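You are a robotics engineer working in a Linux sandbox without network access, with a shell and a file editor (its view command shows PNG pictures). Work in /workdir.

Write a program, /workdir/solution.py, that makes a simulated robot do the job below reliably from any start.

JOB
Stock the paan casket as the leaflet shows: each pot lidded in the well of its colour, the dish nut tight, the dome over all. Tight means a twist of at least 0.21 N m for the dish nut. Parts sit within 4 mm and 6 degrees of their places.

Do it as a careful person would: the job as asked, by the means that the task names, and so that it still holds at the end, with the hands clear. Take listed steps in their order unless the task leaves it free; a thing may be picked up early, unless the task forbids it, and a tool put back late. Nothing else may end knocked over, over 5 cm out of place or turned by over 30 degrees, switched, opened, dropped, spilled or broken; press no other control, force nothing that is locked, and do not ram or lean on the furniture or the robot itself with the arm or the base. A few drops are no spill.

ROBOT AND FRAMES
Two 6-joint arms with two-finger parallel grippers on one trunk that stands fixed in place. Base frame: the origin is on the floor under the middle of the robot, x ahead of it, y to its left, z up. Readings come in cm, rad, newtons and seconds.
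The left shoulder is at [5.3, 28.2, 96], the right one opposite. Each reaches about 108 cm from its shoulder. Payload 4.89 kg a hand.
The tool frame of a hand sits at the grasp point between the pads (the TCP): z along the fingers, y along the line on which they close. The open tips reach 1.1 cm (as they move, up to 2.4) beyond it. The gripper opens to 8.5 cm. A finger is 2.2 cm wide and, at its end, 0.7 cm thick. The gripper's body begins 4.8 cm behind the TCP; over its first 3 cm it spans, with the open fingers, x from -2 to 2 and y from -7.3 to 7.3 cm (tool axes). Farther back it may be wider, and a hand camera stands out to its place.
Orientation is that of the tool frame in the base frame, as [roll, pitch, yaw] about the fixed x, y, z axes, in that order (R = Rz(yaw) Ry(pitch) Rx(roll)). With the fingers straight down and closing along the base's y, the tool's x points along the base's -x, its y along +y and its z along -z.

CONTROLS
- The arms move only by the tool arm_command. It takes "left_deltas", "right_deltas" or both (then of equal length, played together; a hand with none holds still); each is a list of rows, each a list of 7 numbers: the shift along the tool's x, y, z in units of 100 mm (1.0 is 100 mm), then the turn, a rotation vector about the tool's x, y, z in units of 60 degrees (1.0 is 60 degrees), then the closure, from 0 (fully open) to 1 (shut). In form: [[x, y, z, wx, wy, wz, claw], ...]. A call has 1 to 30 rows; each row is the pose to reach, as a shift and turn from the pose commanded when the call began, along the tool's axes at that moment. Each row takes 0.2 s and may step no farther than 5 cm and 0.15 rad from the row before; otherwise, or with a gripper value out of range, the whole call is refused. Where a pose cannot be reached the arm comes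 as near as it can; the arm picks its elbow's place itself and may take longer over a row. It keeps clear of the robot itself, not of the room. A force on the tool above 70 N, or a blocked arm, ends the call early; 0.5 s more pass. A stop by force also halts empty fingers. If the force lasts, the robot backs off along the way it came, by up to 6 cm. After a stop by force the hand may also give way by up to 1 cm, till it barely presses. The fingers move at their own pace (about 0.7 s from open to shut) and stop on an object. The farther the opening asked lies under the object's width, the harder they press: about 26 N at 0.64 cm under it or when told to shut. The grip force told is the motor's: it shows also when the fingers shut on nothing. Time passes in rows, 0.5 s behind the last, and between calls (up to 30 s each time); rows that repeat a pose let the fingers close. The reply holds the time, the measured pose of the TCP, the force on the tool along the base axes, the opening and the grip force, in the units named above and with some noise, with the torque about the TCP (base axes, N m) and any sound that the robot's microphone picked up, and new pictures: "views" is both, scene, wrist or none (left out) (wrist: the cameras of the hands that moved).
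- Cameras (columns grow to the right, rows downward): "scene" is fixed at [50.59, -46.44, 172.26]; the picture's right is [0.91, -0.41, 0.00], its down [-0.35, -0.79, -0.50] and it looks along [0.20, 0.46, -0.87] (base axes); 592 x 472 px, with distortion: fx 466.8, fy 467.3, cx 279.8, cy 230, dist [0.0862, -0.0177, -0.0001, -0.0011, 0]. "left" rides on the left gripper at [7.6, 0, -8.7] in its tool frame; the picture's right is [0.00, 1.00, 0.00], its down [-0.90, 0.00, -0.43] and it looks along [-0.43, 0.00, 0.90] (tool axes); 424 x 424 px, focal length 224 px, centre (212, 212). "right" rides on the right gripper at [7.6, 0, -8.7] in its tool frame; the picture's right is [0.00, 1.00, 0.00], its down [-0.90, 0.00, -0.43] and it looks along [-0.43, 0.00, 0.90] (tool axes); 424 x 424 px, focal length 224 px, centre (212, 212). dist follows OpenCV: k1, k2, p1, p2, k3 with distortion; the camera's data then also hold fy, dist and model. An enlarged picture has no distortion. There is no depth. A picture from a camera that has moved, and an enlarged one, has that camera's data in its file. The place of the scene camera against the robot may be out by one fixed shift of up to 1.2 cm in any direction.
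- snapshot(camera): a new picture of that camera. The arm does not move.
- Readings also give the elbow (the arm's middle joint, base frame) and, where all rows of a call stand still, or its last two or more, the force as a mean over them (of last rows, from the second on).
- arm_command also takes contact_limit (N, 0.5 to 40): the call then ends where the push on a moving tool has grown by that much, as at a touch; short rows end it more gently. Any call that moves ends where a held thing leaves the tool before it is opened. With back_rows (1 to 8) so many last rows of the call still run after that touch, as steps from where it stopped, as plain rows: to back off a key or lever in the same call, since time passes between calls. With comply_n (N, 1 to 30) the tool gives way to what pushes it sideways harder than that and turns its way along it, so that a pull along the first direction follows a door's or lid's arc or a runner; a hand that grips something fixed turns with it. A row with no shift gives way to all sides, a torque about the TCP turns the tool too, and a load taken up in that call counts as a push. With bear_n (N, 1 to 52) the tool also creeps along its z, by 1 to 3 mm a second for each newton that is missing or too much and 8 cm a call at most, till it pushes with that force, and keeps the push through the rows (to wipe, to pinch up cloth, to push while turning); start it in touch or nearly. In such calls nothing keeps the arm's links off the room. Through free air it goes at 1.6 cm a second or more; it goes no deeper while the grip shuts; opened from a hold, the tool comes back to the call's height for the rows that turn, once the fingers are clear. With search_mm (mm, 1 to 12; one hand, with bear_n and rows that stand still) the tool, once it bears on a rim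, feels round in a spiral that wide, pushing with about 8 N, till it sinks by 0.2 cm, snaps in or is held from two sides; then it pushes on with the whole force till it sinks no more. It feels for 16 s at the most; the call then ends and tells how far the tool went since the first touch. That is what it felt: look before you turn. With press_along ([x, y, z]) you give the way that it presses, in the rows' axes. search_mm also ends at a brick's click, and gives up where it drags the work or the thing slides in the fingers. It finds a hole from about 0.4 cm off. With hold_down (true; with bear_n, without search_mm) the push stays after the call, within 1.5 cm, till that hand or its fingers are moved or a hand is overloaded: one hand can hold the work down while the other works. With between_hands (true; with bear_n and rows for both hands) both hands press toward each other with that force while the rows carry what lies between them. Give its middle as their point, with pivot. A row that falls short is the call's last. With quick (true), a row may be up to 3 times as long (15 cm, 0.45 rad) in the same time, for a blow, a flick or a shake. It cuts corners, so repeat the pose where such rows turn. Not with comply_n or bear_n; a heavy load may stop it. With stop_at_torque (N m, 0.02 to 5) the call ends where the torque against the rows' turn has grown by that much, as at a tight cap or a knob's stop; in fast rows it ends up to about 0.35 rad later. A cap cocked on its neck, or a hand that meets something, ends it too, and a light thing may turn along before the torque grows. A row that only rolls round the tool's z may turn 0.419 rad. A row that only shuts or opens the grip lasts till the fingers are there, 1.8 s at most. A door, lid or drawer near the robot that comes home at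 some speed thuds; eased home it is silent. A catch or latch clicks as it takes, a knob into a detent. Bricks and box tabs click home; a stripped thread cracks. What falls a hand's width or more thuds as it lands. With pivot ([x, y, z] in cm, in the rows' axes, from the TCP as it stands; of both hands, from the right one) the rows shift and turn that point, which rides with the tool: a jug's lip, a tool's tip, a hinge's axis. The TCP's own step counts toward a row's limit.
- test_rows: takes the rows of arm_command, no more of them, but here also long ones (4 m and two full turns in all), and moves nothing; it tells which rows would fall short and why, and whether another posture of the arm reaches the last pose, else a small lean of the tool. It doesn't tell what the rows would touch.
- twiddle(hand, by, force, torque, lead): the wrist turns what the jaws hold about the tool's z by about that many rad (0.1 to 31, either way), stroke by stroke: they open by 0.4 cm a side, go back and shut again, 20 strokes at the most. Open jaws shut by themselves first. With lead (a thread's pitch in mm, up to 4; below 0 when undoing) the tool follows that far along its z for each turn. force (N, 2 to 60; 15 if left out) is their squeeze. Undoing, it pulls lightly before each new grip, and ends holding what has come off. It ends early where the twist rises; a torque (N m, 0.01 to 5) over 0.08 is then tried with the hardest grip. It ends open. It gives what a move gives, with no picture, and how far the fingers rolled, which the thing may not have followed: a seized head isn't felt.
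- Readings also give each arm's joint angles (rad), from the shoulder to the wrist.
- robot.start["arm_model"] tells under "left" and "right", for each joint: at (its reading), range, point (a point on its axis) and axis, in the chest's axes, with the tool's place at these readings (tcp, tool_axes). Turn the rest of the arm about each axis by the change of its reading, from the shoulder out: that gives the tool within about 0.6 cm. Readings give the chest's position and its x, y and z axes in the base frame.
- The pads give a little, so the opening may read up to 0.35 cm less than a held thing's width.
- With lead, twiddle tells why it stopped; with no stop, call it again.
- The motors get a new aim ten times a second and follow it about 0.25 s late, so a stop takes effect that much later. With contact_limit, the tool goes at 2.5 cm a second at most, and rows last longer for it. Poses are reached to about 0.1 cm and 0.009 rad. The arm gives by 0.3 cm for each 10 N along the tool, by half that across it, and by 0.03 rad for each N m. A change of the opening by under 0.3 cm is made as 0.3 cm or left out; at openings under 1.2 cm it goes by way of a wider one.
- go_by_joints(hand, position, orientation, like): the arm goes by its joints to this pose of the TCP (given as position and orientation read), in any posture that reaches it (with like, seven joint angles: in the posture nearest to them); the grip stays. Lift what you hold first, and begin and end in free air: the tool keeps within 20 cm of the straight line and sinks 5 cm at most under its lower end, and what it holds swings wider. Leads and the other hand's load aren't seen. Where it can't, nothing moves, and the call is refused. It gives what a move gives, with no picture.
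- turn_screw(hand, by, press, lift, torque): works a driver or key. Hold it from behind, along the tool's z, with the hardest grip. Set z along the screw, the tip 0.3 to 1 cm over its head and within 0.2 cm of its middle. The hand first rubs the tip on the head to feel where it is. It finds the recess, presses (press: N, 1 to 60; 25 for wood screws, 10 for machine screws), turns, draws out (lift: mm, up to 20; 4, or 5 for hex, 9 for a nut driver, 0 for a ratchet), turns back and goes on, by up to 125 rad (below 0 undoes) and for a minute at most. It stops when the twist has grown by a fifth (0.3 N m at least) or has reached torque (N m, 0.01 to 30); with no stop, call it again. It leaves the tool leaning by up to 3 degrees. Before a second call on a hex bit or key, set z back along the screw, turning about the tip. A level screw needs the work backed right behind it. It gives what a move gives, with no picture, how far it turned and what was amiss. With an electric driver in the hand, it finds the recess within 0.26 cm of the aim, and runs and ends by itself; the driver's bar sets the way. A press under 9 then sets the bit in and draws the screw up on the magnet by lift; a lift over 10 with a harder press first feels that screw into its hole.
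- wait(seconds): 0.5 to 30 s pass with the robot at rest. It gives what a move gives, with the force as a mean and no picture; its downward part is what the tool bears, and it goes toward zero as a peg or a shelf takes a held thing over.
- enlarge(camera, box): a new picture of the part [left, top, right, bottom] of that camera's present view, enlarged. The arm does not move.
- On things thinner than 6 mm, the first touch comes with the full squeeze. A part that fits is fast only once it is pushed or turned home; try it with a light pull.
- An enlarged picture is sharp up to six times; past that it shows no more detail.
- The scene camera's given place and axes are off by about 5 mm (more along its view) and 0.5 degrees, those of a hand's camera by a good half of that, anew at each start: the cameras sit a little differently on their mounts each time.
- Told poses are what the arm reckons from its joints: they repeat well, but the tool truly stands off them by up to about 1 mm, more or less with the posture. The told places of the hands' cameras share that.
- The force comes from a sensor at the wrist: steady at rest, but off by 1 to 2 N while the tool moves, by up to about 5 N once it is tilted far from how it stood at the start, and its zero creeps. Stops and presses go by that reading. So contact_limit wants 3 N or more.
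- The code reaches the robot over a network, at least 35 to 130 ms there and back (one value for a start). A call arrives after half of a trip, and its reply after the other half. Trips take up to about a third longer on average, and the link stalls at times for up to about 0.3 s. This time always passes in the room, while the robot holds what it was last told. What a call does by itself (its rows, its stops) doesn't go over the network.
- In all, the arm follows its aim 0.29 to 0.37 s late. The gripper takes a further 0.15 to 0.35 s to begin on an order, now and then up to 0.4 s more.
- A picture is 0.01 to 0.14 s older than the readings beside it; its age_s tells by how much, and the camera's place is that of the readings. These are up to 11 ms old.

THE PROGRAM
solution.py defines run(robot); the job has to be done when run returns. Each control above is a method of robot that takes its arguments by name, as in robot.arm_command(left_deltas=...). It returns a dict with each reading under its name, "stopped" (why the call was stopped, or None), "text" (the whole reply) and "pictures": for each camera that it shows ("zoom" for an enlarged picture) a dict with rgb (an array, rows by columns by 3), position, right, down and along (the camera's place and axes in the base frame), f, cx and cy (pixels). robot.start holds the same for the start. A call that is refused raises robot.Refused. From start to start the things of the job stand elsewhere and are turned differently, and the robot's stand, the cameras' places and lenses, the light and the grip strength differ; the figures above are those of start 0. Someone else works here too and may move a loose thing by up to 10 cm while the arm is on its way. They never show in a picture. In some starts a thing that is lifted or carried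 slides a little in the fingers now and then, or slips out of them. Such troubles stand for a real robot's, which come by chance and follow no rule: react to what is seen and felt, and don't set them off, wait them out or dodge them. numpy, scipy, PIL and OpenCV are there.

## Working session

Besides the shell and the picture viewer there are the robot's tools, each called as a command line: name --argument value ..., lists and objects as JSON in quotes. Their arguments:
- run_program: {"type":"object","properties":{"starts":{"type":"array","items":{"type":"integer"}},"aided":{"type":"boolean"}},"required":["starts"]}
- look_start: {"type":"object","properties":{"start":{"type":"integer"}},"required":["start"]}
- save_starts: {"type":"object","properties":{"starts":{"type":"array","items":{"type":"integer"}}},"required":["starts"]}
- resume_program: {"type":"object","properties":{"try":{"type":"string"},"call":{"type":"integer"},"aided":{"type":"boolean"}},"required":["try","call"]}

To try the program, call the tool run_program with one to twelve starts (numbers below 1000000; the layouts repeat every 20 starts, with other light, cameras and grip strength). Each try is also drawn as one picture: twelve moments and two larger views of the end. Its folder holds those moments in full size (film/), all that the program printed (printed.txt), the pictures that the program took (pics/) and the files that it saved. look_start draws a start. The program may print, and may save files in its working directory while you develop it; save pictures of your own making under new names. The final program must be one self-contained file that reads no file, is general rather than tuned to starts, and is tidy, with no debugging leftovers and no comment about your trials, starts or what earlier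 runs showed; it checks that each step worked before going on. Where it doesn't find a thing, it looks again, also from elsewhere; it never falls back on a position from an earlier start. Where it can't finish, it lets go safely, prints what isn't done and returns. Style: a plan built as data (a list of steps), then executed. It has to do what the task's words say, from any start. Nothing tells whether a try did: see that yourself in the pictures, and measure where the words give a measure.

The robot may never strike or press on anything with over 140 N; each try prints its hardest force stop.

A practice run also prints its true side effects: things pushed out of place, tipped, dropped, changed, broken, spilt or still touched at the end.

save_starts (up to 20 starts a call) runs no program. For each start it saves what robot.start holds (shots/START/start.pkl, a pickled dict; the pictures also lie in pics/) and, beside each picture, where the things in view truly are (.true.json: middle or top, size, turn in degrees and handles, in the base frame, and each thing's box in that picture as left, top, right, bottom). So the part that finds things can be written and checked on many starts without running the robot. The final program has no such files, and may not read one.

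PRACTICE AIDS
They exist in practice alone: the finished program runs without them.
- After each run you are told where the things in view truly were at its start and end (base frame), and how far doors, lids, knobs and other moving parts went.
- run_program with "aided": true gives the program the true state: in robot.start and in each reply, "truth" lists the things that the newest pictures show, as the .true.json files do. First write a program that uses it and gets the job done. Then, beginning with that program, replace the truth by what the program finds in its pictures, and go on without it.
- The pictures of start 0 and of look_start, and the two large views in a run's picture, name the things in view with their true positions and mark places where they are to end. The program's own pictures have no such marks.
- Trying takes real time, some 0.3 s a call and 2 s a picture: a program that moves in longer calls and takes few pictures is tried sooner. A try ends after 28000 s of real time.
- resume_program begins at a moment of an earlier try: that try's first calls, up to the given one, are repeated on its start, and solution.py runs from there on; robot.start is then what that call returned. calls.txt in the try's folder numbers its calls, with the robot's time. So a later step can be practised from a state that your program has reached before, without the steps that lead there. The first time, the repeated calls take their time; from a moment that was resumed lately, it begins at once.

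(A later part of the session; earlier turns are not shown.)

```bash
cd /workdir/runs && grep -E "cand|identify|inspect|  = " 013_start9/log.txt | head -90 | cut -c1-150 | awk 'NR>2' | grep -v "> inspect" | head -75
```

```text
  89.1 #36    cand <pot [ 73.05 -24.85  78.47] t0 s0.71>  | err [ 0.05  0.15 -0.03] tilt 0 white 
  89.1 #36    cand <nut [ 72.57 -36.92  77.16] t14 s0.64>  | err [ 0.17 -0.02 -0.34] tilt 0 
  89.1 #36    cand <pot [ 79.16 -44.98  77.96] t1 s0.59>  | err [ 0.16 -0.08 -0.54] tilt 0 blue p
  89.1 #36    cand <pot [ 68.86 -17.13  78.52] t26 s0.52>  | err [0.06 0.07 0.22] tilt 26 yellow
  89.1 #36    cand <pot [102.51 -17.57  78.64] t26 s0.27>  | err [15.51  2.53  0.14] tilt 0 red po
  89.1 #36    cand <nut [104.24 -14.59  77.75] t136 s0.25>  | err [31.84 22.31  0.25] tilt 0 
 108.7 #39    cand <dome [71.5  46.21 83.82] t4 s0.64>  | err [0.   0.01 0.22] tilt 5 
 108.7 #39    cand <lid [85.43 27.98 77.63] t1 s0.70>  | err [ 0.23 -0.02 -0.37] tilt 0 
 108.7 #39    cand <lid [76.69 25.28 78.18] t2 s0.69>  | err [0.09 0.08 0.18] tilt 0 
 108.7 #39    cand <lid [69.22 26.69 78.13] t4 s0.68>  | err [0.02 0.09 0.13] tilt 0 
 108.7 #39    cand <lid [80.89 19.56 78.18] t1 s0.67>  | err [0.09 0.06 0.18] tilt 0 
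 108.7 #39    cand <lid [70.49 16.26 77.95] t28 s0.56>  | err [-0.01  0.06  0.15] tilt 27 
 108.7 #39    cand <nut [101.5    5.71  77.78] t127 s0.26>  | err [29.1  42.61  0.28] tilt 0 
 108.7 #39    cand <nut [81.69 16.1  77.78] t107 s0.23>  | err [ 9.29 53.    0.28] tilt 0 
 108.7 #39    cand <nut [78.54 21.16 77.77] t111 s0.22>  | err [ 6.14 58.06  0.27] tilt 0 
 108.7 #39    cand <nut [66.57 27.58 77.63] t89 s0.22>  | err [-5.83 64.48  0.13] tilt 0 
 108.7 #39    cand <pot [103.95   3.65  78.65] t34 s0.20>  | err [16.95 23.75  0.15] tilt 0 red po
 122.7 #41   identify <dome [71.56 46.24 83.72] t5 s0.65>  | err [0.06 0.04 0.12] tilt 5  cpu 0
 122.7 #41    = <dome [71.56 46.24 83.72] t5 s0.65>  | err [0.06 0.04 0.12] tilt 5 
 126.8 #43   identify <lid [85.27 27.95 78.06] t0 s0.77>  | err [ 0.07 -0.05  0.06] tilt 0  cpu 1
 126.8 #43    = <lid [85.27 27.95 78.06] t0 s0.77>  | err [ 0.07 -0.05  0.06] tilt 0 
 132.0 #45   identify <lid [69.22 26.53 78.06] t0 s0.78>  | err [ 0.02 -0.07  0.06] tilt 0  cpu 1
 132.0 #45    = <lid [69.22 26.53 78.06] t0 s0.78>  | err [ 0.02 -0.07  0.06] tilt 0 
 135.5 #47   identify <lid [76.66 25.16 78.06] t0 s0.79>  | err [ 0.06 -0.04  0.06] tilt 0  cpu 1
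 135.5 #47    = <lid [76.66 25.16 78.06] t0 s0.79>  | err [ 0.06 -0.04  0.06] tilt 0 
 139.1 #49   identify <lid [80.84 19.39 78.06] t0 s0.81>  | err [ 0.04 -0.11  0.06] tilt 0  cpu 1
 139.1 #49    = <lid [80.84 19.39 78.06] t0 s0.81>  | err [ 0.04 -0.11  0.06] tilt 0 
 143.2 #51   identify <lid [70.46 16.17 77.76] t27 s0.74>  | err [-0.04 -0.03 -0.04] tilt 27  cpu 1
 143.2 #51    = <lid [70.46 16.17 77.76] t27 s0.74>  | err [-0.04 -0.03 -0.04] tilt 27 
 154.4 #55   identify <pot [ 68.84 -17.06  78.27] t26 s0.78>  | err [ 0.04  0.14 -0.03] tilt 26 yellow cpu 1
 154.4 #55    = <pot [ 68.84 -17.06  78.27] t26 s0.78 c[0.71 0.61]>  | err [ 0.04  0.14 -0.03] tilt 26 yellow
 157.5 #57   identify <pot [ 78.41 -18.61  78.5 ] t0 s0.81>  | err [ 0.01  0.09 -0.  ] tilt 0 green  cpu 1
 157.5 #57    = <pot [ 78.41 -18.61  78.5 ] t0 s0.81 c[-0.48  0.7 ]>  | err [ 0.01  0.09 -0.  ] tilt 0 green 
 160.1 #59   identify <pot [ 73.02 -24.84  78.52] t0 s0.81>  | err [0.02 0.16 0.02] tilt 0 white  cpu 1
 160.1 #59    = <pot [ 73.02 -24.84  78.52] t0 s0.81 c[0.1  0.07]>  | err [0.02 0.16 0.02] tilt 0 white 
 163.4 #61   identify <dish [ 84.2  -30.85  77.61] t0 s0.82>  | err [-0.    0.05  0.01] tilt 0  cpu 0
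 163.4 #61    = <dish [ 84.2  -30.85  77.61] t0 s0.82>  | err [-0.    0.05  0.01] tilt 0 
 167.5 #63   identify <nut [ 72.44 -36.68  77.47] t0 s0.77>  | err [ 0.04  0.22 -0.03] tilt 0  cpu 1
 167.5 #63    = <nut [ 72.44 -36.68  77.47] t0 s0.77>  | err [ 0.04  0.22 -0.03] tilt 0 
 171.2 #65   identify <pot [ 79.02 -44.78  78.5 ] t0 s0.81>  | err [0.02 0.12 0.  ] tilt 0 blue p cpu 1
 171.2 #65    = <pot [ 79.02 -44.78  78.5 ] t0 s0.81 c[-0.63 -0.6 ]>  | err [0.02 0.12 0.  ] tilt 0 blue p
 180.0 #68   identify <nut [65.61 26.73 77.03] t134 s0.27>  | err [-6.79 63.63 -0.47] tilt 0  cpu 14
 198.2 #70   identify <nut [64.31 28.85 78.82] t66 s0.24>  | err [-8.09 65.75  1.32] tilt 0  cpu 14
 198.2 #70    = None 
 215.3 #72   identify <nut [79.24 19.52 77.29] t23 s0.39>  | err [ 6.84 56.42 -0.21] tilt 0  cpu 13
 232.4 #74   identify <nut [79.5  19.51 76.49] t31 s0.30>  | err [ 7.1  56.41 -1.01] tilt 0  cpu 13
 232.4 #74    = None 
 248.4 #76   identify <nut [81.27 18.01 77.63] t130 s0.40>  | err [ 8.87 54.91  0.13] tilt 0  cpu 12
 264.9 #78   identify <nut [79.88 16.75 78.83] t64 s0.22>  | err [ 7.48 53.65  1.33] tilt 0  cpu 13
 264.9 #78    = None 
 281.7 #80   identify <nut [102.25   6.26  78.98] t43 s0.40>  | err [29.85 43.16  1.48] tilt 0  cpu 5
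 299.9 #85   identify <pot [96.93  4.52 79.39] t48 s0.27>  | err [ 9.93 24.62  0.89] tilt 0 red po cpu 5
 299.9 #85    = None 
 316.7 #89   identify <nut [103.38   5.25  78.24] t128 s0.40>  | err [30.98 42.15  0.74] tilt 0  cpu 4
 325.1 #91   identify <nut [102.74   3.97  79.  ] t132 s0.53>  | err [30.34 40.87  1.5 ] tilt 0  cpu 4
 341.7 #95   identify <nut [101.68   3.63  77.95] t63 s0.39>  | err [29.28 40.53  0.45] tilt 0  cpu 4
 341.7 #95    = None 
 350.4 #97   identify <pot [101.69 -11.8   79.66] t123 s0.30>  | err [14.69  8.3   1.16] tilt 0 red po cpu 4
 358.8 #99   identify <nut [101.06 -16.68  80.3 ] t122 s0.40>  | err [28.66 20.22  2.8 ] tilt 0  cpu 4
 358.8 #99    = None 
 367.2 #101   identify <pot [101.3  -17.56  80.14] t124 s0.25>  | err [14.3   2.54  1.64] tilt 0 red po cpu 4
 367.2 #101    = None 
 375.3 #103    cand <pot [ 87.45 -20.15  77.98] t0 s0.62>  | err [ 0.45 -0.05 -0.52] tilt 0 red po
 375.3 #103    cand <pot [102.09 -17.4   78.61] t30 s0.32>  | err [15.09  2.7   0.11] tilt 0 red po
 375.3 #103    cand <pot [103.88 -13.02  77.68] t36 s0.30>  | err [16.88  7.08 -0.82] tilt 0 red po
 394.5 #110   identify <pot [ 87.08 -20.    78.49] t0 s0.83>  | err [ 0.08  0.1  -0.01] tilt 0 red po cpu 1
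 394.5 #110    = <pot [ 87.08 -20.    78.49] t0 s0.83 c[0.97 0.05]>  | err [ 0.08  0.1  -0.01] tilt 0 red po
```

```bash
cd /workdir/dev; ls; wc -l p*.py; cat mk.sh mkd.sh; cat dbg.py
```

```text
a1.py
a2.py
a3.py
aid.py
b1.py
base.py
cams.pkl
dbg.py
dims.py
e1.py
e2.py
e3.py
e4.py
e5.py
fits.pkl
fits_tray.pkl
mk.sh
mkd.sh
off.py
old
p1_geometry.py
p2_vision.py
p3_arm.py
p4_job.py
t1.py
t2.py
t3.py
t4.py
t5.py
t6.py
t7.py
t8.py
t9.py
util.py
v.py
x1.py
  329 p1_geometry.py
  403 p2_vision.py
  275 p3_arm.py
  804 p4_job.py
 1811 total
#!/bin/bash
cd /workdir/dev; cat "$@" > /workdir/solution.py
#!/bin/bash
# development build; arguments are extra python lines
cd /workdir/dev; cat p1_geometry.py p2_vision.py p3_arm.py p4_job.py dbg.py > /workdir/solution.py
for l in "$@"; do echo "$l" >> /workdir/solution.py; done
python -m py_compile /workdir/solution.py


# ================================================================ development harness
import pickle, time, os, traceback
_LOG=open('log.txt','w',buffering=1); _S=dict(t=0.,n=0,truth=[],pic=0,step='',depth=0,job=None,drops=0)
np.set_printoptions(precision=2,suppress=True,linewidth=200)
def log(*a): print('%6.1f #%d'%(_S['t'],_S['n']),' '*_S['depth'],*a,file=_LOG)
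_NAMES={'tray':'tray','dome':'casket dome','dish':'leaf dish','nut':'dish nut','lid':'pot lid','pot':' pot'}
def _true(t):
    c=[x for x in _S['truth'] if x['name'].endswith(_NAMES[t.shape.name])]
    if not c: return ''
    x=min(c,key=lambda x:norm(np.array(x['centre'])-t.middle))
    return ' | err %s tilt %s %s'%(t.middle-x['centre'],x['tilt'],x['name'][:6] if t.shape is POT else 'yaw %s'%x['yaw'] if t.shape is TRAY else '')
def fmt(x):
    if isinstance(x,Thing): return '<%s %s t%.0f s%.2f%s>'%(x.shape.name,x.middle,x.tilt,x.score,'' if x.colour is None or x.shape is TRAY else ' c%s'%x.colour)
    if isinstance(x,Pose): return '(%s yaw%.0f lean%.0f)'%(x.tcp,bearing(-x.axes[:,0]),angle(x.axes[:,2],-UP))
    if isinstance(x,Grasp): return '{%s %s w%.1f lean%d bite%.1f}'%(x.arm.side,fmt(x.pose),x.grip.width,x.lean,x.bite)
    if isinstance(x,Arm): return x.side
    if isinstance(x,Seat): return 'seat:%s%s'%(x.shape.name,'' if x.well is None else x.well)
    if isinstance(x,(list,tuple)): return '['+' '.join(map(fmt,x))+']'
    if isinstance(x,(View,Room)): return '.'
    if isinstance(x,float): return '%.2f'%x
    return str(x)
def _save(view,things,tag):
    im=np.clip(view.rgb[:,:,::-1],0,255).astype(np.uint8).copy()
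    for t in things:
        for q in view.edges(t,max(t.shape.size/25,5/view.scale(t.middle)))[1]: cv2.circle(im,tuple(np.round(q).astype(int).tolist()),0,(255,0,255),-1)
    im=im[::-1,::-1].copy(); cv2.putText(im,'%d %s %s'%(_S['n'],tag,' '.join('%.2f'%t.score for t in things[:6])),(2,14),0,0.5,(0,255,255))
    cv2.imwrite('v%04d_%s.jpg'%(_S['n'],tag),im)
class _Robot:
    def __init__(s,r): s.r=r; s.start=r.start; s.Refused=r.Refused
    def __getattr__(s,name):
        f=getattr(s.r,name)
        def g(**kw):
            if _S['n']>globals().get('MAXCALLS',1000) or time.process_time()>globals().get('MAXCPU',900): raise RuntimeError('dev budget spent')
            r=f(**kw); _S['n']+=1; _S['t']=r.get('time_s',_S['t'])
            if r.get('pictures') and 'truth' in r: _S['truth']=r['truth']
            opts={k:v for k,v in kw.items() if not k.endswith('deltas') and k not in('camera','box')}
            if r['stopped'] or opts:
                sd=kw.get('hand') or ('left' if 'left_deltas' in kw else 'right')
                extra=[l[:170] for l in r['text'].split('\n') if l and not l.startswith(('left','right','chest','time_s','stopped'))]
                log('  .',name,fmt(list(opts.items())),r[sd+'_position'],'F',r[sd+'_wrist_force'],'T',r[sd+'_wrist_torque'],'o',r[sd+'_opening'],(r['stopped'] or '')[:110],extra or '')
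            elif 'text' in r and any(w in r['text'] for w in('thud','click','crack','sound')): log('  SOUND',[l for l in r['text'].split('\n') if any(w in l for w in('thud','click','crack','sound'))])
            return r
        return g
def _wrap(name,pre=True):
    f=getattr(Job,name)
    def g(self,*a,**k):
        if pre: log('>',name,*map(fmt,a))
        _S['depth']+=1; t0=time.process_time()
        try: r=f(self,*a,**k)
        finally: _S['depth']-=1
        if name=='look_at':
            _save(r[0],[r[1]],r[1].shape.name); log('look',a[0].side,fmt(r[1]),'moved',r[1].middle-a[1].middle,_true(r[1]))
        elif name=='look_at_load':
            t=a[0].pose.carry(a[0].load); _save(_S['view'],[t],'load'); log('load',fmt(t),'in hand',a[0].load.middle,a[0].load.axis,'o',a[0].opening,_true(t))
        elif name in('scan','changes'): _save(_S['view' if name=='scan' else 'whole'],r,name); [log('  cand',fmt(t),_true(t)) for t in r]; log('  cpu %.1f'%(time.process_time()-t0))
        elif name=='inspect': log('  =',fmt(r),_true(r) if r else '')
        elif name=='calibrate': m=[x for x in self.arms if x.side==a[0]][0].mount_error; log('  = mount',m[0],np.degrees(m[1]),'table %.2f'%self.table,self.tray.colour.ravel())
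        elif name=='best_grasp': log('grasp',a[0].side,fmt(a[1]),fmt(r),'cpu %.1f'%(time.process_time()-t0))
        elif name in('line_up','thread_left'): log('  =',name,fmt(r))
        elif name=='lower': log('  = lower %.2f'%(a[0].pose.tcp[2]-a[1].tcp[2]))
        return r
    setattr(Job,name,g)
for _n in('find_tray','calibrate','scan','changes','inspect','pick','place','confirm','slide_tray','put_down','lay_aside','recover'): _wrap(_n)
for _n in('look_at','look_at_load','best_grasp','lower','line_up','thread_left'): _wrap(_n,False)
_identify=identify
def identify(view,*a):
    t0=time.process_time(); r=_identify(view,*a); _save(view,[r],'id'); log('identify',fmt(r),_true(r),'cpu %.0f'%(time.process_time()-t0)); return r
_changed=changed_spots
def changed_spots(view,before,*a):
    r=_changed(view,before,*a); _S['whole']=view; log('changed',fmt(r),'truth',[(x['name'],x['centre'],x['tilt']) for x in _S['truth'] if x['tilt']>35 and 'board' not in x['name']]); return r
_view=Arm.view
def _v(self,*a,**k): _S['view']=_view(self,*a,**k); return _S['view']
Arm.view=_v
_set=Arm.set_opening
def _so(self,o): _set(self,o); log('  opening %.2f ->'%o,self.opening)
Arm.set_opening=_so
class _P(pickle.Pickler):
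    def persistent_id(s,o):
        if isinstance(o,Shape): return o.name
        if isinstance(o,_Robot): return 'robot'
        if isinstance(o,type) and o.__name__ in('Job','Arm','Thing','Pose','Seat','Grip','View'): return o.__name__
def _dump(job,tag):
    with open('state_%d_%s.pkl'%(_S['n'],tag),'wb') as f: _P(f).dump((job,_S['number']))
def _load(path,robot):
    class U(pickle.Unpickler):
        def persistent_load(s,i): return robot if i=='robot' else globals()[i] if i[0].isupper() else globals()[i.upper()]
    return U(open(path,'rb')).load()
_stock=Job.take_stock
def _ts(self):
    _dump(self,'s%d'%_S['number'])
    return _stock(self)
Job.take_stock=_ts
def _ti(self,text):
    Exception.__init__(self,text); log('TROUBLE',text)
    if text.startswith('not found'): raise RuntimeError(text)
Trouble.__init__=_ti
# drops made on purpose, to practise the recovery
_travel=Job.travel
def _tr(self,arm,goal,opening=None):
    rng=_S['rng']; D=globals().get('DROPS',{})
    if arm.load and arm.load is not _S.get('decided') and norm(flat(goal.tcp-arm.pose.tcp))>8 and D.get(arm.load.shape.name,0)>_S.setdefault('d'+arm.load.shape.name,0) and rng.random()<(0.5 if arm.load.shape.count>1 else 1):
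        _S['d'+arm.load.shape.name]+=1
        t=rng.uniform(0.1,0.8) if rng.random()<0.4 else rng.uniform(0.8,1.0)
        tcp=arm.pose.tcp+t*(goal.tcp-arm.pose.tcp)+[*rng.normal(0,1,2),0]; tcp[2]=max(tcp[2],goal.tcp[2])
        lean=rng.uniform(0,35 if arm.load.shape in SMALL else 10)
        _travel(self,arm,arm.within_reach(Pose(tcp,turn(heading(rng.uniform(0,360)),lean)@goal.axes)))
        log('DROP ON PURPOSE',fmt(arm.pose.carry(arm.load)),'tray',self.tray.middle); print('drop',arm.load.shape.name,_S['n'])
        arm.set_opening(arm.opening+0.8); arm.set_opening(0)
        raise Trouble('dropped on purpose')
    return _travel(self,arm,goal,opening)
Job.travel=_tr
def run(robot):
    robot=_Robot(robot); first=0
    _S['rng']=np.random.default_rng(int(robot.start['pictures']['scene']['rgb'].sum())+globals().get('SEED',0))
    if 'RESUME' in globals():
        job,first=_load(RESUME,robot); _S['n']=int(RESUME.split('_')[-2])
    else: job=Job(robot)
    try:
        for number,step in list(enumerate(PLAN))[first:globals().get('UNTIL',99)]:
            _S['number']=number; log('STEP',step.text); _dump(job,'s%d'%number)
            if not perform(job,step) and step.needed:
                print('not done',step.text); perform(job,Step('let go',Job.stand_down,tries=1)); return
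        print('done at',_S['t'],'s, calls',_S['n'],'cpu %.0f'%time.process_time())
    except Exception:
        log(traceback.format_exc()); print(traceback.format_exc()[-500:])
```

```bash
cd /workdir/dev; cat p4_job.py
```

```text
# ---------------------------------------------------------------- the job

WORKTOP = 76.0          # first guess of the table's height; the tray's fit replaces it
TALLEST = 16.5          # no part reaches higher over the table
CARRY = 11.0            # loads and finger tips travel this high over the table, clear of the post
DEPTH = 19.0            # the work area ends this far behind the tray; the leaflet and the crockery stand there
TWISTS = (0.3, 0.28, 0.26, 0.25, 0.24, 0.24)    # N m for the nut; less where the pads or the tray slip first
RELEASE = 0.6           # the fingers open by this much to let a seated part go
REACH = {POT: 1.0, LID: -2.0, DISH: 1.0, NUT: 1.0, DOME: -6.0}   # stretch to spare straight over the post


class Job:
    """What the robot knows of the table, and the steps that it takes."""

    def __init__(self, robot):
        self.arms = [Arm(robot, "right"), Arm(robot, "left")]
        self.table = WORKTOP
        self.tray = None
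        self.home = None            # where the tray stood when first seen
        self.slid = False
        self.loose = []             # parts that lie about
        self.guesses = []           # what may be parts, still to be looked at closely
        self.astray = None          # where a part was last known to be before it went missing
        self.reference = None       # an arm and its picture of the table before the last part was taken
        self.vacated = []           # parts as they lay before they were taken
        self.missed = []            # poses of grasps that failed

    # ---- what stands where

    @property
    def back(self):
        return np.inf if self.home is None else self.home[0] + DEPTH

    def things(self, *but):
        return [thing for thing in (self.tray, *self.loose, *self.guesses) if thing and thing not in but]

    def missing(self, shape, *more):
        known = [*self.loose, *(self.tray.cargo if self.tray else ()), *(arm.load for arm in self.arms if arm.load)]
        return shape.count - sum(thing.shape is shape for thing in (*known, *more))

    def lacking(self):
        return [shape for shape in PARTS if self.missing(shape) > 0]

    def skyline_known(self):
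        return all(self.missing(shape, *self.guesses) <= 0 for shape in (DOME, DISH))

    def room(self, *but):
        return Room(self.things(*but), self.table + (BOARD if self.skyline_known() else TALLEST), self.back)

    def blockers(self, arm, pose, *but):
        solids = [solid for thing in self.things(*but) for solid in thing.solids()]
        return solids + ([pose.carry(arm.load)] if arm.load and arm.load not in but else [])

    def nearest_first(self, point):
        return sorted(self.arms, key=lambda arm: norm(flat(point - arm.base)))

    def sits(self, part, seat):
        off = part.middle - self.tray.seated(seat).middle
        thread, tilt = (NUT_STARTED.height - NUT_HOME.height, 9) if seat.shape is NUT else (0, 5)
        return norm(flat(off)) < 0.3 and -0.35 - thread < off[2] < 0.35 and part.tilt < tilt

    def lose(self, part):
        """Strikes a part off the books, to be searched for round its last place."""
        self.loose.remove(part)
        self.astray = part.middle

    # ---- getting about

    def travel(self, arm, goal, opening=None):
        """Takes the hand to the goal through free air, with the other arm out of the way."""
        for other in self.arms:
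            if other is not arm and norm(other.pose.tcp - self.parking(other).tcp) > 3:
                self.drive(other, self.parking(other))
        if opening is not None:
            arm.asked = min(opening, OPEN)
        self.drive(arm, goal)

    def parking(self, arm):
        place = flat(arm.base) + [41, 6 * arm.sign, self.table + 32]
        axes = attitude(0)
        return Pose(place, swing(axes @ arm.load.axis, UP) @ axes if arm.load else axes)

    def drive(self, arm, goal):
        points = self.room().route(arm, goal, self.table + CARRY)
        pace = 2.5 if arm.load else 4.0
        arm.follow([pose for a, b in zip(points, points[1:]) for pose in arm.line(a, b, pace)] + [goal])
        if not arm.stopped and norm(arm.pose.tcp - goal.tcp) > 0.25:
            arm.glide(goal)
        if arm.stopped or norm(arm.pose.tcp - goal.tcp) > 1 or arm.pose.turn_from(goal) > 4:
            raise Trouble(f"the {arm.side} arm fell short of its goal ({arm.stopped})")

    def rise(self, arm, level=CARRY):
        """Lifts the hand straight out of its work, till the tips or the load are this high over the table."""
        lowest = arm.pose.carry(arm.load).bottom if arm.load else arm.pose.tcp[2] - 2.5
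        height = self.table + level - lowest
        if height > 0.3:
            near = arm.pose.shifted(min(height, 2.0) * UP) if arm.load else arm.pose.back(min(height, 3.0))
            far = arm.within_reach(near.shifted((arm.pose.tcp[2] + height - near.tcp[2]) * UP), 0.3)
            if arm.follow([*arm.line(arm.pose, near, 0.7), *arm.line(near, far, 2.0), far]):
                raise Trouble(f"the lift was stopped ({arm.stopped})")

    # ---- looking

    def overlook(self, arm, point, yaw, lean, half=None):
        """A picture of the table round a point, from high up."""
        for more in (0, 10, 20):
            pose = arm.facing(point, attitude(yaw, lean + more), 48, 12)
            if arm.spare(pose) > 1:
                break
        self.travel(arm, arm.within_reach(pose), OPEN)
        return arm.view((), point if half else None, half)

    def vantages(self, arm, thing):
        """Poses for close looks at a thing, best first, each from another side than those before."""
        room, options, used = self.room(), [], []
        nearest = 16 + 2 * thing.shape.size
        for yaw, lean, farther in itertools.product(range(-90, 91, 30), (0, 12, 25), (0, 6, 13)):
            pose = arm.facing(thing.middle, attitude(arm.aim(thing.middle) + yaw, lean), nearest + farther, 18)
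            slant = angle(arm.camera(pose)[0] - thing.middle, thing.axis)
            if arm.spare(pose) > 1:
                cost = 0.05 * abs(slant - (44 if thing.shape in SMALL else 25)) + 0.08 * farther
                options.append((cost + 0.006 * pose.turn_from(arm.pose), pose))

        def hindrance(pose):
            if room.clearance(arm, pose, OPEN) < 2.0 or any(pose.turn_from(other) < 40 for other in used):
                return np.inf
            return 4 * (1 - arm.sight(pose, self.blockers(arm, pose, thing)).share(thing))

        while pose := cheapest(options, hindrance)[1]:
            used.append(pose)
            yield pose

    def close_up(self, arm, thing, spread):
        return arm.view(self.blockers(arm, arm.pose, thing), thing.middle, thing.shape.size + spread + 0.3)

    def look_at(self, arm, thing, spread=1.5, firmness=2.0):
        """A picture of a known thing from where the hand is, and the thing's pose fitted to it."""
        view = self.close_up(arm, thing, spread)
        return view, track(view, thing, spread, firmness)

    def inspect(self, guess):
        """Looks closely at what may be a part; gives what it is, or nothing. An odd find has to show twice."""
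        shapes = SMALL if guess.shape in SMALL else [guess.shape]
        for arm in self.nearest_first(guess.middle):
            last, blanks = None, 0
            for pose in itertools.islice(self.vantages(arm, guess), 4):
                self.travel(arm, pose, OPEN)
                view = self.close_up(arm, guess, 2.5)
                thing = identify(view, last or guess, shapes, [self.tray, *self.loose], self.table)
                if thing.score < SURE:
                    blanks += 1
                    if blanks > 1 or thing.score < 0.25 and last is None:
                        return None
                    continue
                again = last is not None and alike(thing, last, 0.8)
                colour = view.colour(thing) if 32 < angle(view.eye - thing.middle, thing.axis) < 148 else None
                last = replace(thing, colour=last.colour if colour is None and again else colour)
                plain = (thing.score > 0.6 and thing.tilt < 40 and thing.bottom < self.table + BOARD + 0.5
                         and not overlap(thing, self.tray, 1))
                if (plain or again) and (thing.shape is not POT or last.colour is not None):
                    return last
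        return None

    def look_at_tray(self, arm, spread=1.5):
        """Fits the tray from where the hand is; tells whether it showed near its last known place."""
        view, tray = self.look_at(arm, self.tray, spread, 3.0)
        if tray.score >= SURE:
            self.tray = self.with_wells_named(view, tray)
        return tray.score >= SURE

    def look_at_load(self, arm):
        """Sees how the part sits in the fingers; tells whether it showed."""
        arm.check_load()
        part = arm.pose.carry(arm.load)
        view = arm.view(self.blockers(arm, arm.pose, arm.load), part.middle, part.shape.size + 1.2)
        fit = track(view, part, 1.0, 0.5)
        if fit.score < 0.5:
            guesses = [replace(part, middle=part.middle + deeper * arm.pose.axes[:, 2],
                               axes=turn(arm.pose.axes[:, 1], pitch) @ part.axes)
                       for deeper in (-0.5, 0.5, 1.0) for pitch in range(-45, 46, 9)]
            fit = max(fit, best_fit(view, guesses, 1.2, 4, 0.5), key=lambda t: t.score)
        if fit.score > 0.35:
            arm.load = arm.pose.take(fit)
        return fit.score > 0.35

    @staticmethod
    def well_colours(view, tray):
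        solids = tray.solids()
        colours = [view.colour(well, solids) for well in solids[1:6]]
        return np.array([[np.nan] * 2 if colour is None else colour for colour in colours])

    def with_wells_named(self, view, tray):
        """The tray turned by those fifths that bring each well's colour to its known place."""
        if tray.colour is None or len(tray.cargo) >= 10:
            return tray
        colours = self.well_colours(view, replace(tray, cargo=()))
        errors = [np.nansum(norm(np.roll(colours, -k, axis=0) - tray.colour)) + 0.6 * (k > 0) for k in range(5)]
        return replace(tray, axes=tray.axes @ turn(UP, 72 * np.argmin(errors)))

    # ---- steps: finding things

    def find_tray(self):
        """Finds the tray from high up, with a hand that is free, and then looks at it closely."""
        last, free = self.tray, [arm for arm in self.arms if not arm.load]
        middle = flat(sum(arm.base for arm in self.arms) / 2) + [76, 0, 0] if last is None else flat(last.middle)
        for ahead, higher, arm in itertools.product((0, -14, 10), (0, -5, 5) if last is None else (0,), free):
            point = middle + [ahead, 6 * arm.sign, self.table + higher]
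            view = self.overlook(arm, point, -15 * arm.sign, 10)
            for guess in find_large(view, TRAY, self.table + higher, cargo=last.cargo if last else ()):
                try:
                    self.tray = replace(guess, colour=last and last.colour)
                    for pose in itertools.islice(self.vantages(arm, self.tray), 2):
                        self.travel(arm, pose)
                        view, tray = self.look_at(arm, self.tray, 2.5, 0.5)
                        if tray.score >= SURE:
                            if last is None:
                                self.home, self.table = tray.middle, tray.bottom
                            last = self.with_wells_named(view, tray)
                            return
                finally:
                    self.tray = last
        raise Trouble("the tray isn't to be seen")

    def calibrate(self, side):
        """Works out how the camera sits on the hand from looks at the tray from several sides."""
        arm = next(arm for arm in self.arms if arm.side == side)
        arm.mount_error, sightings = (np.zeros(3), np.zeros(3)), []
        for yaw, lean, distance in ((-105, 0, 27), (-30, -15, 30), (0, 25, 42), (30, 20, 27), (105, 0, 27)):
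            point = self.tray.at(2.0)
            wanted, room = attitude(arm.aim(point) + yaw * arm.sign, lean), self.room()
            outward = np.cross(point - arm.base, UP)
            poses = [arm.facing(point, turn(outward, more) @ wanted, distance + farther, 17)
                     for more in range(0, 41, 5) for farther in (0, 4, 8)]
            for pose in poses:
                if arm.spare(pose) > 1 and room.clearance(arm, pose, OPEN) > 1:
                    self.travel(arm, pose, OPEN)
                    view, tray = self.look_at(arm, self.tray, 2.0, 0.5)
                    if tray.score < SURE:
                        raise Trouble("the tray isn't where it was")
                    sightings.append((view, tray))
                    break
        if len(sightings) < 4:
            raise Trouble("the tray can't be seen from enough sides")
        shift, rotation, middle, misfit = mount_error(sightings)
        if misfit > 0.07:
            raise Trouble("the looks at the tray don't agree")
        arm.mount_error = shift, rotation
        self.tray = replace(self.tray, middle=middle)
        self.table = self.tray.bottom
        if self.tray.colour is None:
            colours = np.array([self.well_colours(view, tray) for view, tray in sightings])
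            if np.isnan(colours).all(axis=0).any():
                raise Trouble("a well's colour didn't show")
            self.tray.colour = np.nanmedian(colours, axis=0)

    def scan(self, arm, point, yaw, lean):
        """Looks over a stretch of the table: forgets parts that have gone, and gives what may be new ones."""
        view, found = self.overlook(arm, flat(point) + (self.table + 1) * UP, yaw, lean, 24), []
        for thing in list(self.loose):
            past = view.behind(self.blockers(arm, arm.pose, thing))
            if past.share(thing) > 0.8 and best_fit(past, [thing], 0.6, 1).score < 0.25:
                self.loose.remove(thing)
        for shape in (DOME, DISH):
            if shape in self.lacking():
                found += find_large(view, shape, self.table, self.back)
        if small := [shape for shape in self.lacking() if shape in SMALL]:
            taken = self.things() + [thing for thing in found if thing.score > SURE]
            found += find_small(view, small, self.table, taken, self.back - 3, any_way=self.reference is not None)
        return found

    def take_reference(self, arm, part):
        """Keeps a picture of the way from the part to the tray, against which to find it should it fall."""
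        point = flat(part.middle + self.tray.middle) / 2 + self.table * UP
        self.reference = arm, self.overlook(arm, point, 0, 5)

    def changes(self):
        """Looks again as for the reference picture; gives what may be a missing part where the two differ."""
        (arm, before), found = self.reference, []
        self.travel(arm, before.hand, OPEN)
        view = arm.view()
        for shape in self.lacking():
            for spot in changed_spots(view, before, shape, self.table, 5):
< truncated lines 285-491 >
...ond = seat.entry - seat.height, goal.shifted(-0.5 * UP)
        if not arm.glide(goal.shifted((guide + 0.7) * UP), 0.5, contact_limit=6):
            arm.glide(beyond, 0.15, contact_limit=4)
        arm.check_load()
        short = arm.pose.tcp[2] - goal.tcp[2]
        if seat.shape in (DISH, NUT) and abs(short - guide) < 0.35:
            arm.follow([arm.pose] * 5, bear_n=8, search_mm=3, press_along=(-UP @ arm.pose.axes).tolist())
        elif 0.17 < short < guide + 0.2:
            arm.glide(beyond, 0.15, contact_limit=10)

    def place(self, arm, seat):
        """Sets the load into its seat and lets go only once it is seen there; gives the part as it was left."""
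        for _ in range(3):
            self.lower(arm, self.line_up(arm, seat), seat)
            self.look_at_load(arm)
            tray = self.look_at(arm, self.tray, 0.6, 3.0)[1]
            off = arm.pose.carry(arm.load).middle - tray.seated(seat).middle
            if tray.score > 0.3 and norm(flat(off)) < 0.35 and abs(off[2]) < 0.35:
                self.tray = tray if tray.score >= SURE else self.tray
                return self.let_go(arm, RELEASE)
            self.rise(arm)
        raise Trouble(f"the {seat.shape.name} doesn't go into its place")

    def let_go(self, arm, slack):
        """Opens the fingers and draws them back; gives the part as it was left."""
        part, arm.load = arm.pose.carry(arm.load), None
        self.astray = part.middle
        arm.set_opening(max(arm.opening, arm.grip.width) + slack)
        self.rise(arm)
        return part

    def confirm(self, arm, part, seat):
        """Checks from above that a part sits in its seat, and books it there."""
        self.loose.append(part)
        try:
            higher = max(0.0, part.top + 8 - arm.pose.tcp[2])
            self.travel(arm, arm.within_reach(arm.pose.shifted(higher * UP)), OPEN)
            for _ in range(2):
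                seen = self.look_at(arm, part, 1.0)[1]
                if seen.score >= SURE and self.look_at_tray(arm) and self.sits(seen, seat):
                    self.tray.cargo += (seat,)
                    return
                self.travel(arm, next(self.vantages(arm, part), arm.pose))
        finally:
            self.lose(part)
        raise Trouble(f"the {seat.shape.name} doesn't sit in its place")

    def put_down(self, arm):
        """Stands the load on a free place, as upright as the hand can lean."""
        shape, room, opening = arm.load.shape, self.room(), arm.grip.width + arm.grip.slack
        for share in (1, 0.8, 0.5, 0):
            axes = attitude(0, share * righting_lean(arm.load)[1])
            height = shape.depth(axes @ arm.load.axis) + 1

            def placing(spot):
                return self.best_placing(
                    arm, replace(arm.load, axes=axes.T), opening, Thing(shape, spot + height * UP), room)

            spots = [(0.03 * norm(spot - arm.pose.tcp), spot) for spot in self.free_spots(shape)]
            spot = cheapest(spots, lambda spot: placing(spot)[0])[1]
            if spot is not None:
                self.travel(arm, placing(spot)[1].shifted((self.table + CARRY - spot[2] - 1) * UP))
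                break
        height = arm.pose.carry(arm.load).bottom - self.table
        if not arm.glide(arm.pose.shifted(min(0.0, BOARD + 1.5 - height) * UP), 0.5, contact_limit=6):
            arm.glide(arm.pose.shifted(-3 * UP), 0.15, contact_limit=4)
        self.let_go(arm, arm.grip.slack)

    def lay_aside(self, part):
        """Takes a part in any way that works and stands it where it can be taken better."""
        grasp = min((self.best_grasp(arm, part, None) for arm in self.arms), key=lambda plan: plan[0])[1]
        if grasp is None:
            raise Trouble(f"the {part.shape.name} can't be taken as it lies")
        self.pick(part, grasp, None)
        self.put_down(grasp.arm)

    # ---- steps: doing the work

    def fill(self, seats):
        """Puts a part into each of these seats, beginning with any that lies on the tray."""
        for _ in range(len(seats) + 5):
            free = [seat for seat in seats if seat not in self.tray.cargo]
            if not free:
                return
            self.take_stock()
            strays = [part for part in self.loose if overlap(part, self.tray, 0)]
            if not strays:
                self.bring_tray_near()
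            pairs = [(part, seat) for part, seat in self.pairs(free) if part in strays or not strays]
            if not self.seat_one(pairs):
                self.lay_aside(strays[0] if strays else pairs[0][0])
        raise Trouble(f"the {seats[0].shape.name} keeps coming to lie badly")

    def seat_one(self, pairs):
        """Seats the part that is easiest to take; tells whether there was any."""
        plans = []
        for part, seat in pairs:
            if self.sits(part, seat):
                self.loose.remove(part)
                self.tray.cargo += (seat,)
                return True
            for arm in self.nearest_first(part.middle):
                cost, grasp = self.best_grasp(arm, part, seat)
                if grasp:
                    plans.append((cost, part, grasp, seat))
                    break
        if plans:
            _, part, grasp, seat = min(plans, key=lambda plan: plan[0])
            self.pick(part, grasp, seat)
            self.confirm(grasp.arm, self.place(grasp.arm, seat), seat)
        return bool(plans)

    def spare_over_post(self, arm, middle):
        return arm.spare(Pose(flat(middle) + (self.table + 16) * UP, attitude(arm.aim(middle))))

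    def in_reach(self, middle):
        """Tells whether the parts still to come could be put on a tray that stood here."""
        needs = [(self.nearest_first(part.middle)[0], REACH[part.shape]) for part in self.loose]
        needs += [(arm, REACH[arm.load.shape]) for arm in self.arms if arm.load]
        spares = {arm: self.spare_over_post(arm, middle) for arm in self.arms}
        turnable = NUT_HOME in self.tray.cargo or max(spares.values()) > REACH[NUT]
        return turnable and all(spares[arm] > spare for arm, spare in needs)

    def way_is_free(self, goal):
        """Tells whether the tray can slide straight to this place."""
        way = flat(np.linspace(self.tray.middle, goal, 12))
        for part in self.loose:
            gaps = norm(way - flat(part.middle)) - TRAY.radius - part.shape.size
            if gaps.min() < min(0.7, gaps[0] - 0.05):
                return False
        return True

    def bring_tray_near(self):
        """Slides the tray toward the robot, between the boards, if it is out of reach. Tells whether it did."""
        if self.in_reach(self.tray.middle):
            return False
        spots = [self.home + [-nearer, aside, 0] for nearer in np.arange(-6, 18, 0.5) for aside in np.arange(-2, 2.1)]
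        spots = [spot for spot in spots if self.in_reach(spot + [1.2, 0, 0])]
        for spot in sorted(spots, key=lambda spot: norm(spot - self.tray.middle) + abs(spot[1] - self.home[1]) / 2):
            if self.way_is_free(spot):
                self.slide_tray(spot)
                return True
        return False

    def tray_grasp(self, arm, goal, near):
        """The cost and the best grasp that slides the tray to the goal by whatever is topmost on its post."""
        on_post = [seat for seat in self.tray.cargo if seat.well is None]
        handle = self.tray.seated(on_post[-1]) if on_post else self.tray
        shift, room, options = flat(goal - self.tray.middle), self.room(self.tray), []
        for grasp in grasps(arm, handle, replace(handle.shape.grips[0], leans=(0, 10, 20, 30)), self.table):
            poses = grasp.pose.back(9), grasp.pose, grasp.pose.shifted(shift), grasp.pose.shifted(shift).back(5)
            if min(map(arm.spare, poses)) > 0.8:
                options.append((0.03 * grasp.lean + 0.01 * grasp.pose.turn_from(near) + 1 / grasp.bite, grasp))
        return cheapest(options, lambda grasp: max(
            tightness(room.clearance(arm, grasp.pose.shifted(share * shift), 5.0), 2.0) for share in (0, 0.5, 1)))

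    def slide_tray(self, goal):
        """Slides the tray over the table."""
        plans = [self.tray_grasp(arm, goal, arm.pose) for arm in self.arms if not arm.load]
        grasp = min(plans, key=lambda plan: plan[0])[1]
        for _ in range(2):
            if grasp:
                arm = grasp.arm
                self.travel(arm, grasp.pose.back(9), grasp.opening)
                if not self.look_at_tray(arm):
                    raise Trouble("the tray isn't where it was")
                grasp = self.tray_grasp(arm, goal, grasp.pose)[1]
            if grasp is None:
                raise Trouble("the tray is out of reach")
            if grasp.pose.turn_from(arm.pose) < 12:
                break
        self.travel(arm, grasp.pose.back(7))
        self.approach(grasp)
        start, self.slid = arm.pose.tcp, True
        arm.glide(arm.pose.shifted(flat(goal - self.tray.middle)), 0.5, contact_limit=25)
        self.tray = replace(self.tray, middle=self.tray.middle + flat(arm.pose.tcp - start))
        arm.set_opening(grasp.opening)
        arm.glide(arm.within_reach(arm.pose.back(8), 0.3), 1.0)
        if not self.look_at_tray(arm) or norm(flat(self.tray.middle - goal)) > 1.5:
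            raise Trouble("the tray didn't slide to where it should")

    def slide_tray_back(self):
        """Slides the tray back to near its first place, as far as the dome can still be put on."""
        away = flat(self.tray.middle - self.home)
        if self.slid and norm(away) > 4.5:
            for distance in np.arange(3.5, norm(away) - 1, 0.5):
                spot = self.home + distance * unit(away)
                if self.in_reach(spot + [1.2, 0, 0]) and self.way_is_free(spot):
                    return self.slide_tray(spot)

    def thread_left(self, arm, axes):
        """Looks at the nut on the post; gives how far it has still to go down."""
        above = Pose(self.tray.seated(NUT_STARTED).middle + 7 * UP, axes)
        self.travel(arm, arm.within_reach(above, 0.3), NUT.grips[0].width + NUT.grips[0].slack)
        if not self.look_at_tray(arm):
            raise Trouble("the tray isn't where it was")
        guess, cargo = self.tray.seated(NUT_STARTED), self.tray.cargo
        self.tray.cargo = cargo[:-1]
        nut = self.look_at(arm, replace(guess, middle=guess.middle - 0.35 * UP), 1.0, 0.5)[1]
        if nut.score < SURE or norm(flat(nut.middle - guess.middle)) > 0.3:
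            self.astray = guess.middle
            raise Trouble("the nut isn't on the post")
        self.tray.cargo = cargo
        return nut.middle[2] - self.tray.seated(NUT_HOME).middle[2]

    def tighten(self):
        """Screws the nut down, till it has met the full twist and is seen at the foot of its thread."""
        if NUT_HOME in self.tray.cargo:
            return
        self.fill([NUT_STARTED])
        self.bring_tray_near()
        arm = max(self.arms, key=lambda arm: min(self.spare_over_post(arm, self.tray.middle), 2.0)
                  - norm(arm.pose.tcp - self.tray.middle) / 100)
        grip, axes = NUT.grips[0], attitude(arm.aim(self.tray.middle))
        left = self.thread_left(arm, axes)
        for twist in TWISTS:
            grasp = Grasp(arm, Pose(self.tray.at(NUT_HOME.height + left - 0.1 + tip_reach(grip.width)), axes), grip)
            self.travel(arm, grasp.pose.back(4))
            self.approach(grasp)
            radians = max(1.0, 2 * np.pi * 10 * left / THREAD_PITCH + 5)
            for _ in range(4):
                if radians > 0.5 and not arm.stopped:
                    reply = arm.call("twiddle", hand=arm.side, by=min(radians, 25), lead=THREAD_PITCH, torque=twist)
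                    radians -= abs(reply["fingers rolled"])
            firm = "torque asked" in (arm.stopped or "")
            arm.set_opening(grasp.opening)
            arm.glide(arm.pose.back(4), 1.0)
            left = self.thread_left(arm, axes)
            if firm and left < 0.2:
                self.tray.cargo = (*self.tray.cargo[:-1], NUT_HOME)
                return
        raise Trouble("the nut doesn't come tight")

    def clear_hands(self):
        for arm in self.arms:
            self.drive(arm, self.parking(arm))

    # ---- when something goes wrong

    def empty_hands(self):
        """Sets down what the hands still hold, and lifts them."""
        for arm in self.arms:
            if arm.load:
                arm.set_opening(0)
                if arm.opening > 0.6:
                    self.rise(arm)
                    self.put_down(arm)
                else:
                    self.astray, arm.load = arm.pose.tcp, None
            elif arm.asked < 1:
                arm.set_opening(arm.opening + 1.4)
            self.rise(arm, CARRY if self.skyline_known() else TALLEST + 2)

    def recover(self):
        """Starts afresh with empty hands and a new look at the tray, which a fallen part may hide."""
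        self.empty_hands()
        try:
            self.find_tray()
        except Trouble:
            if self.astray is None or not self.lacking():
                raise

    def stand_down(self):
        self.empty_hands()
        self.clear_hands()


# ---------------------------------------------------------------- the plan

@dataclass(frozen=True)
class Step:
    text: str
    action: object
    arguments: tuple = ()
    tries: int = 6
    needed: bool = True


PLAN = [
    Step("find the tray", Job.find_tray, tries=1),
    Step("calibrate the right hand's camera", Job.calibrate, ("right",), tries=4),
    Step("calibrate the left hand's camera", Job.calibrate, ("left",), tries=4),
    Step("find the parts", Job.take_stock, tries=2),
    Step("put each pot into the well of its colour", Job.fill, (POT_SEATS,), tries=10),
    Step("put a lid on each pot", Job.fill, (LID_SEATS,), tries=10),
    Step("put the leaf dish onto the post", Job.fill, ([DISH_SEAT],)),
    Step("screw the nut on tight", Job.tighten, tries=8),
    Step("slide the tray back", Job.slide_tray_back, tries=2, needed=False),
    Step("put the dome over all", Job.fill, ([DOME_SEAT],)),
    Step("take the hands away", Job.clear_hands, tries=2),
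]


def perform(job, step):
    """Does one step, starting afresh after each trouble; tells whether it worked."""
    for attempt in range(step.tries):
        try:
            if attempt:
                job.recover()
            step.action(job, *step.arguments)
            return True
        except Trouble as trouble:
            print(f"{step.text}: {trouble}")
    return False


def run(robot):
    job = Job(robot)
    for number, step in enumerate(PLAN):
        if not perform(job, step) and step.needed:
            print("not done:", "; ".join(left.text for left in PLAN[number:-1]))
            perform(job, Step("let go", Job.stand_down, tries=1))
            return
    print("the casket is stocked and closed")
```

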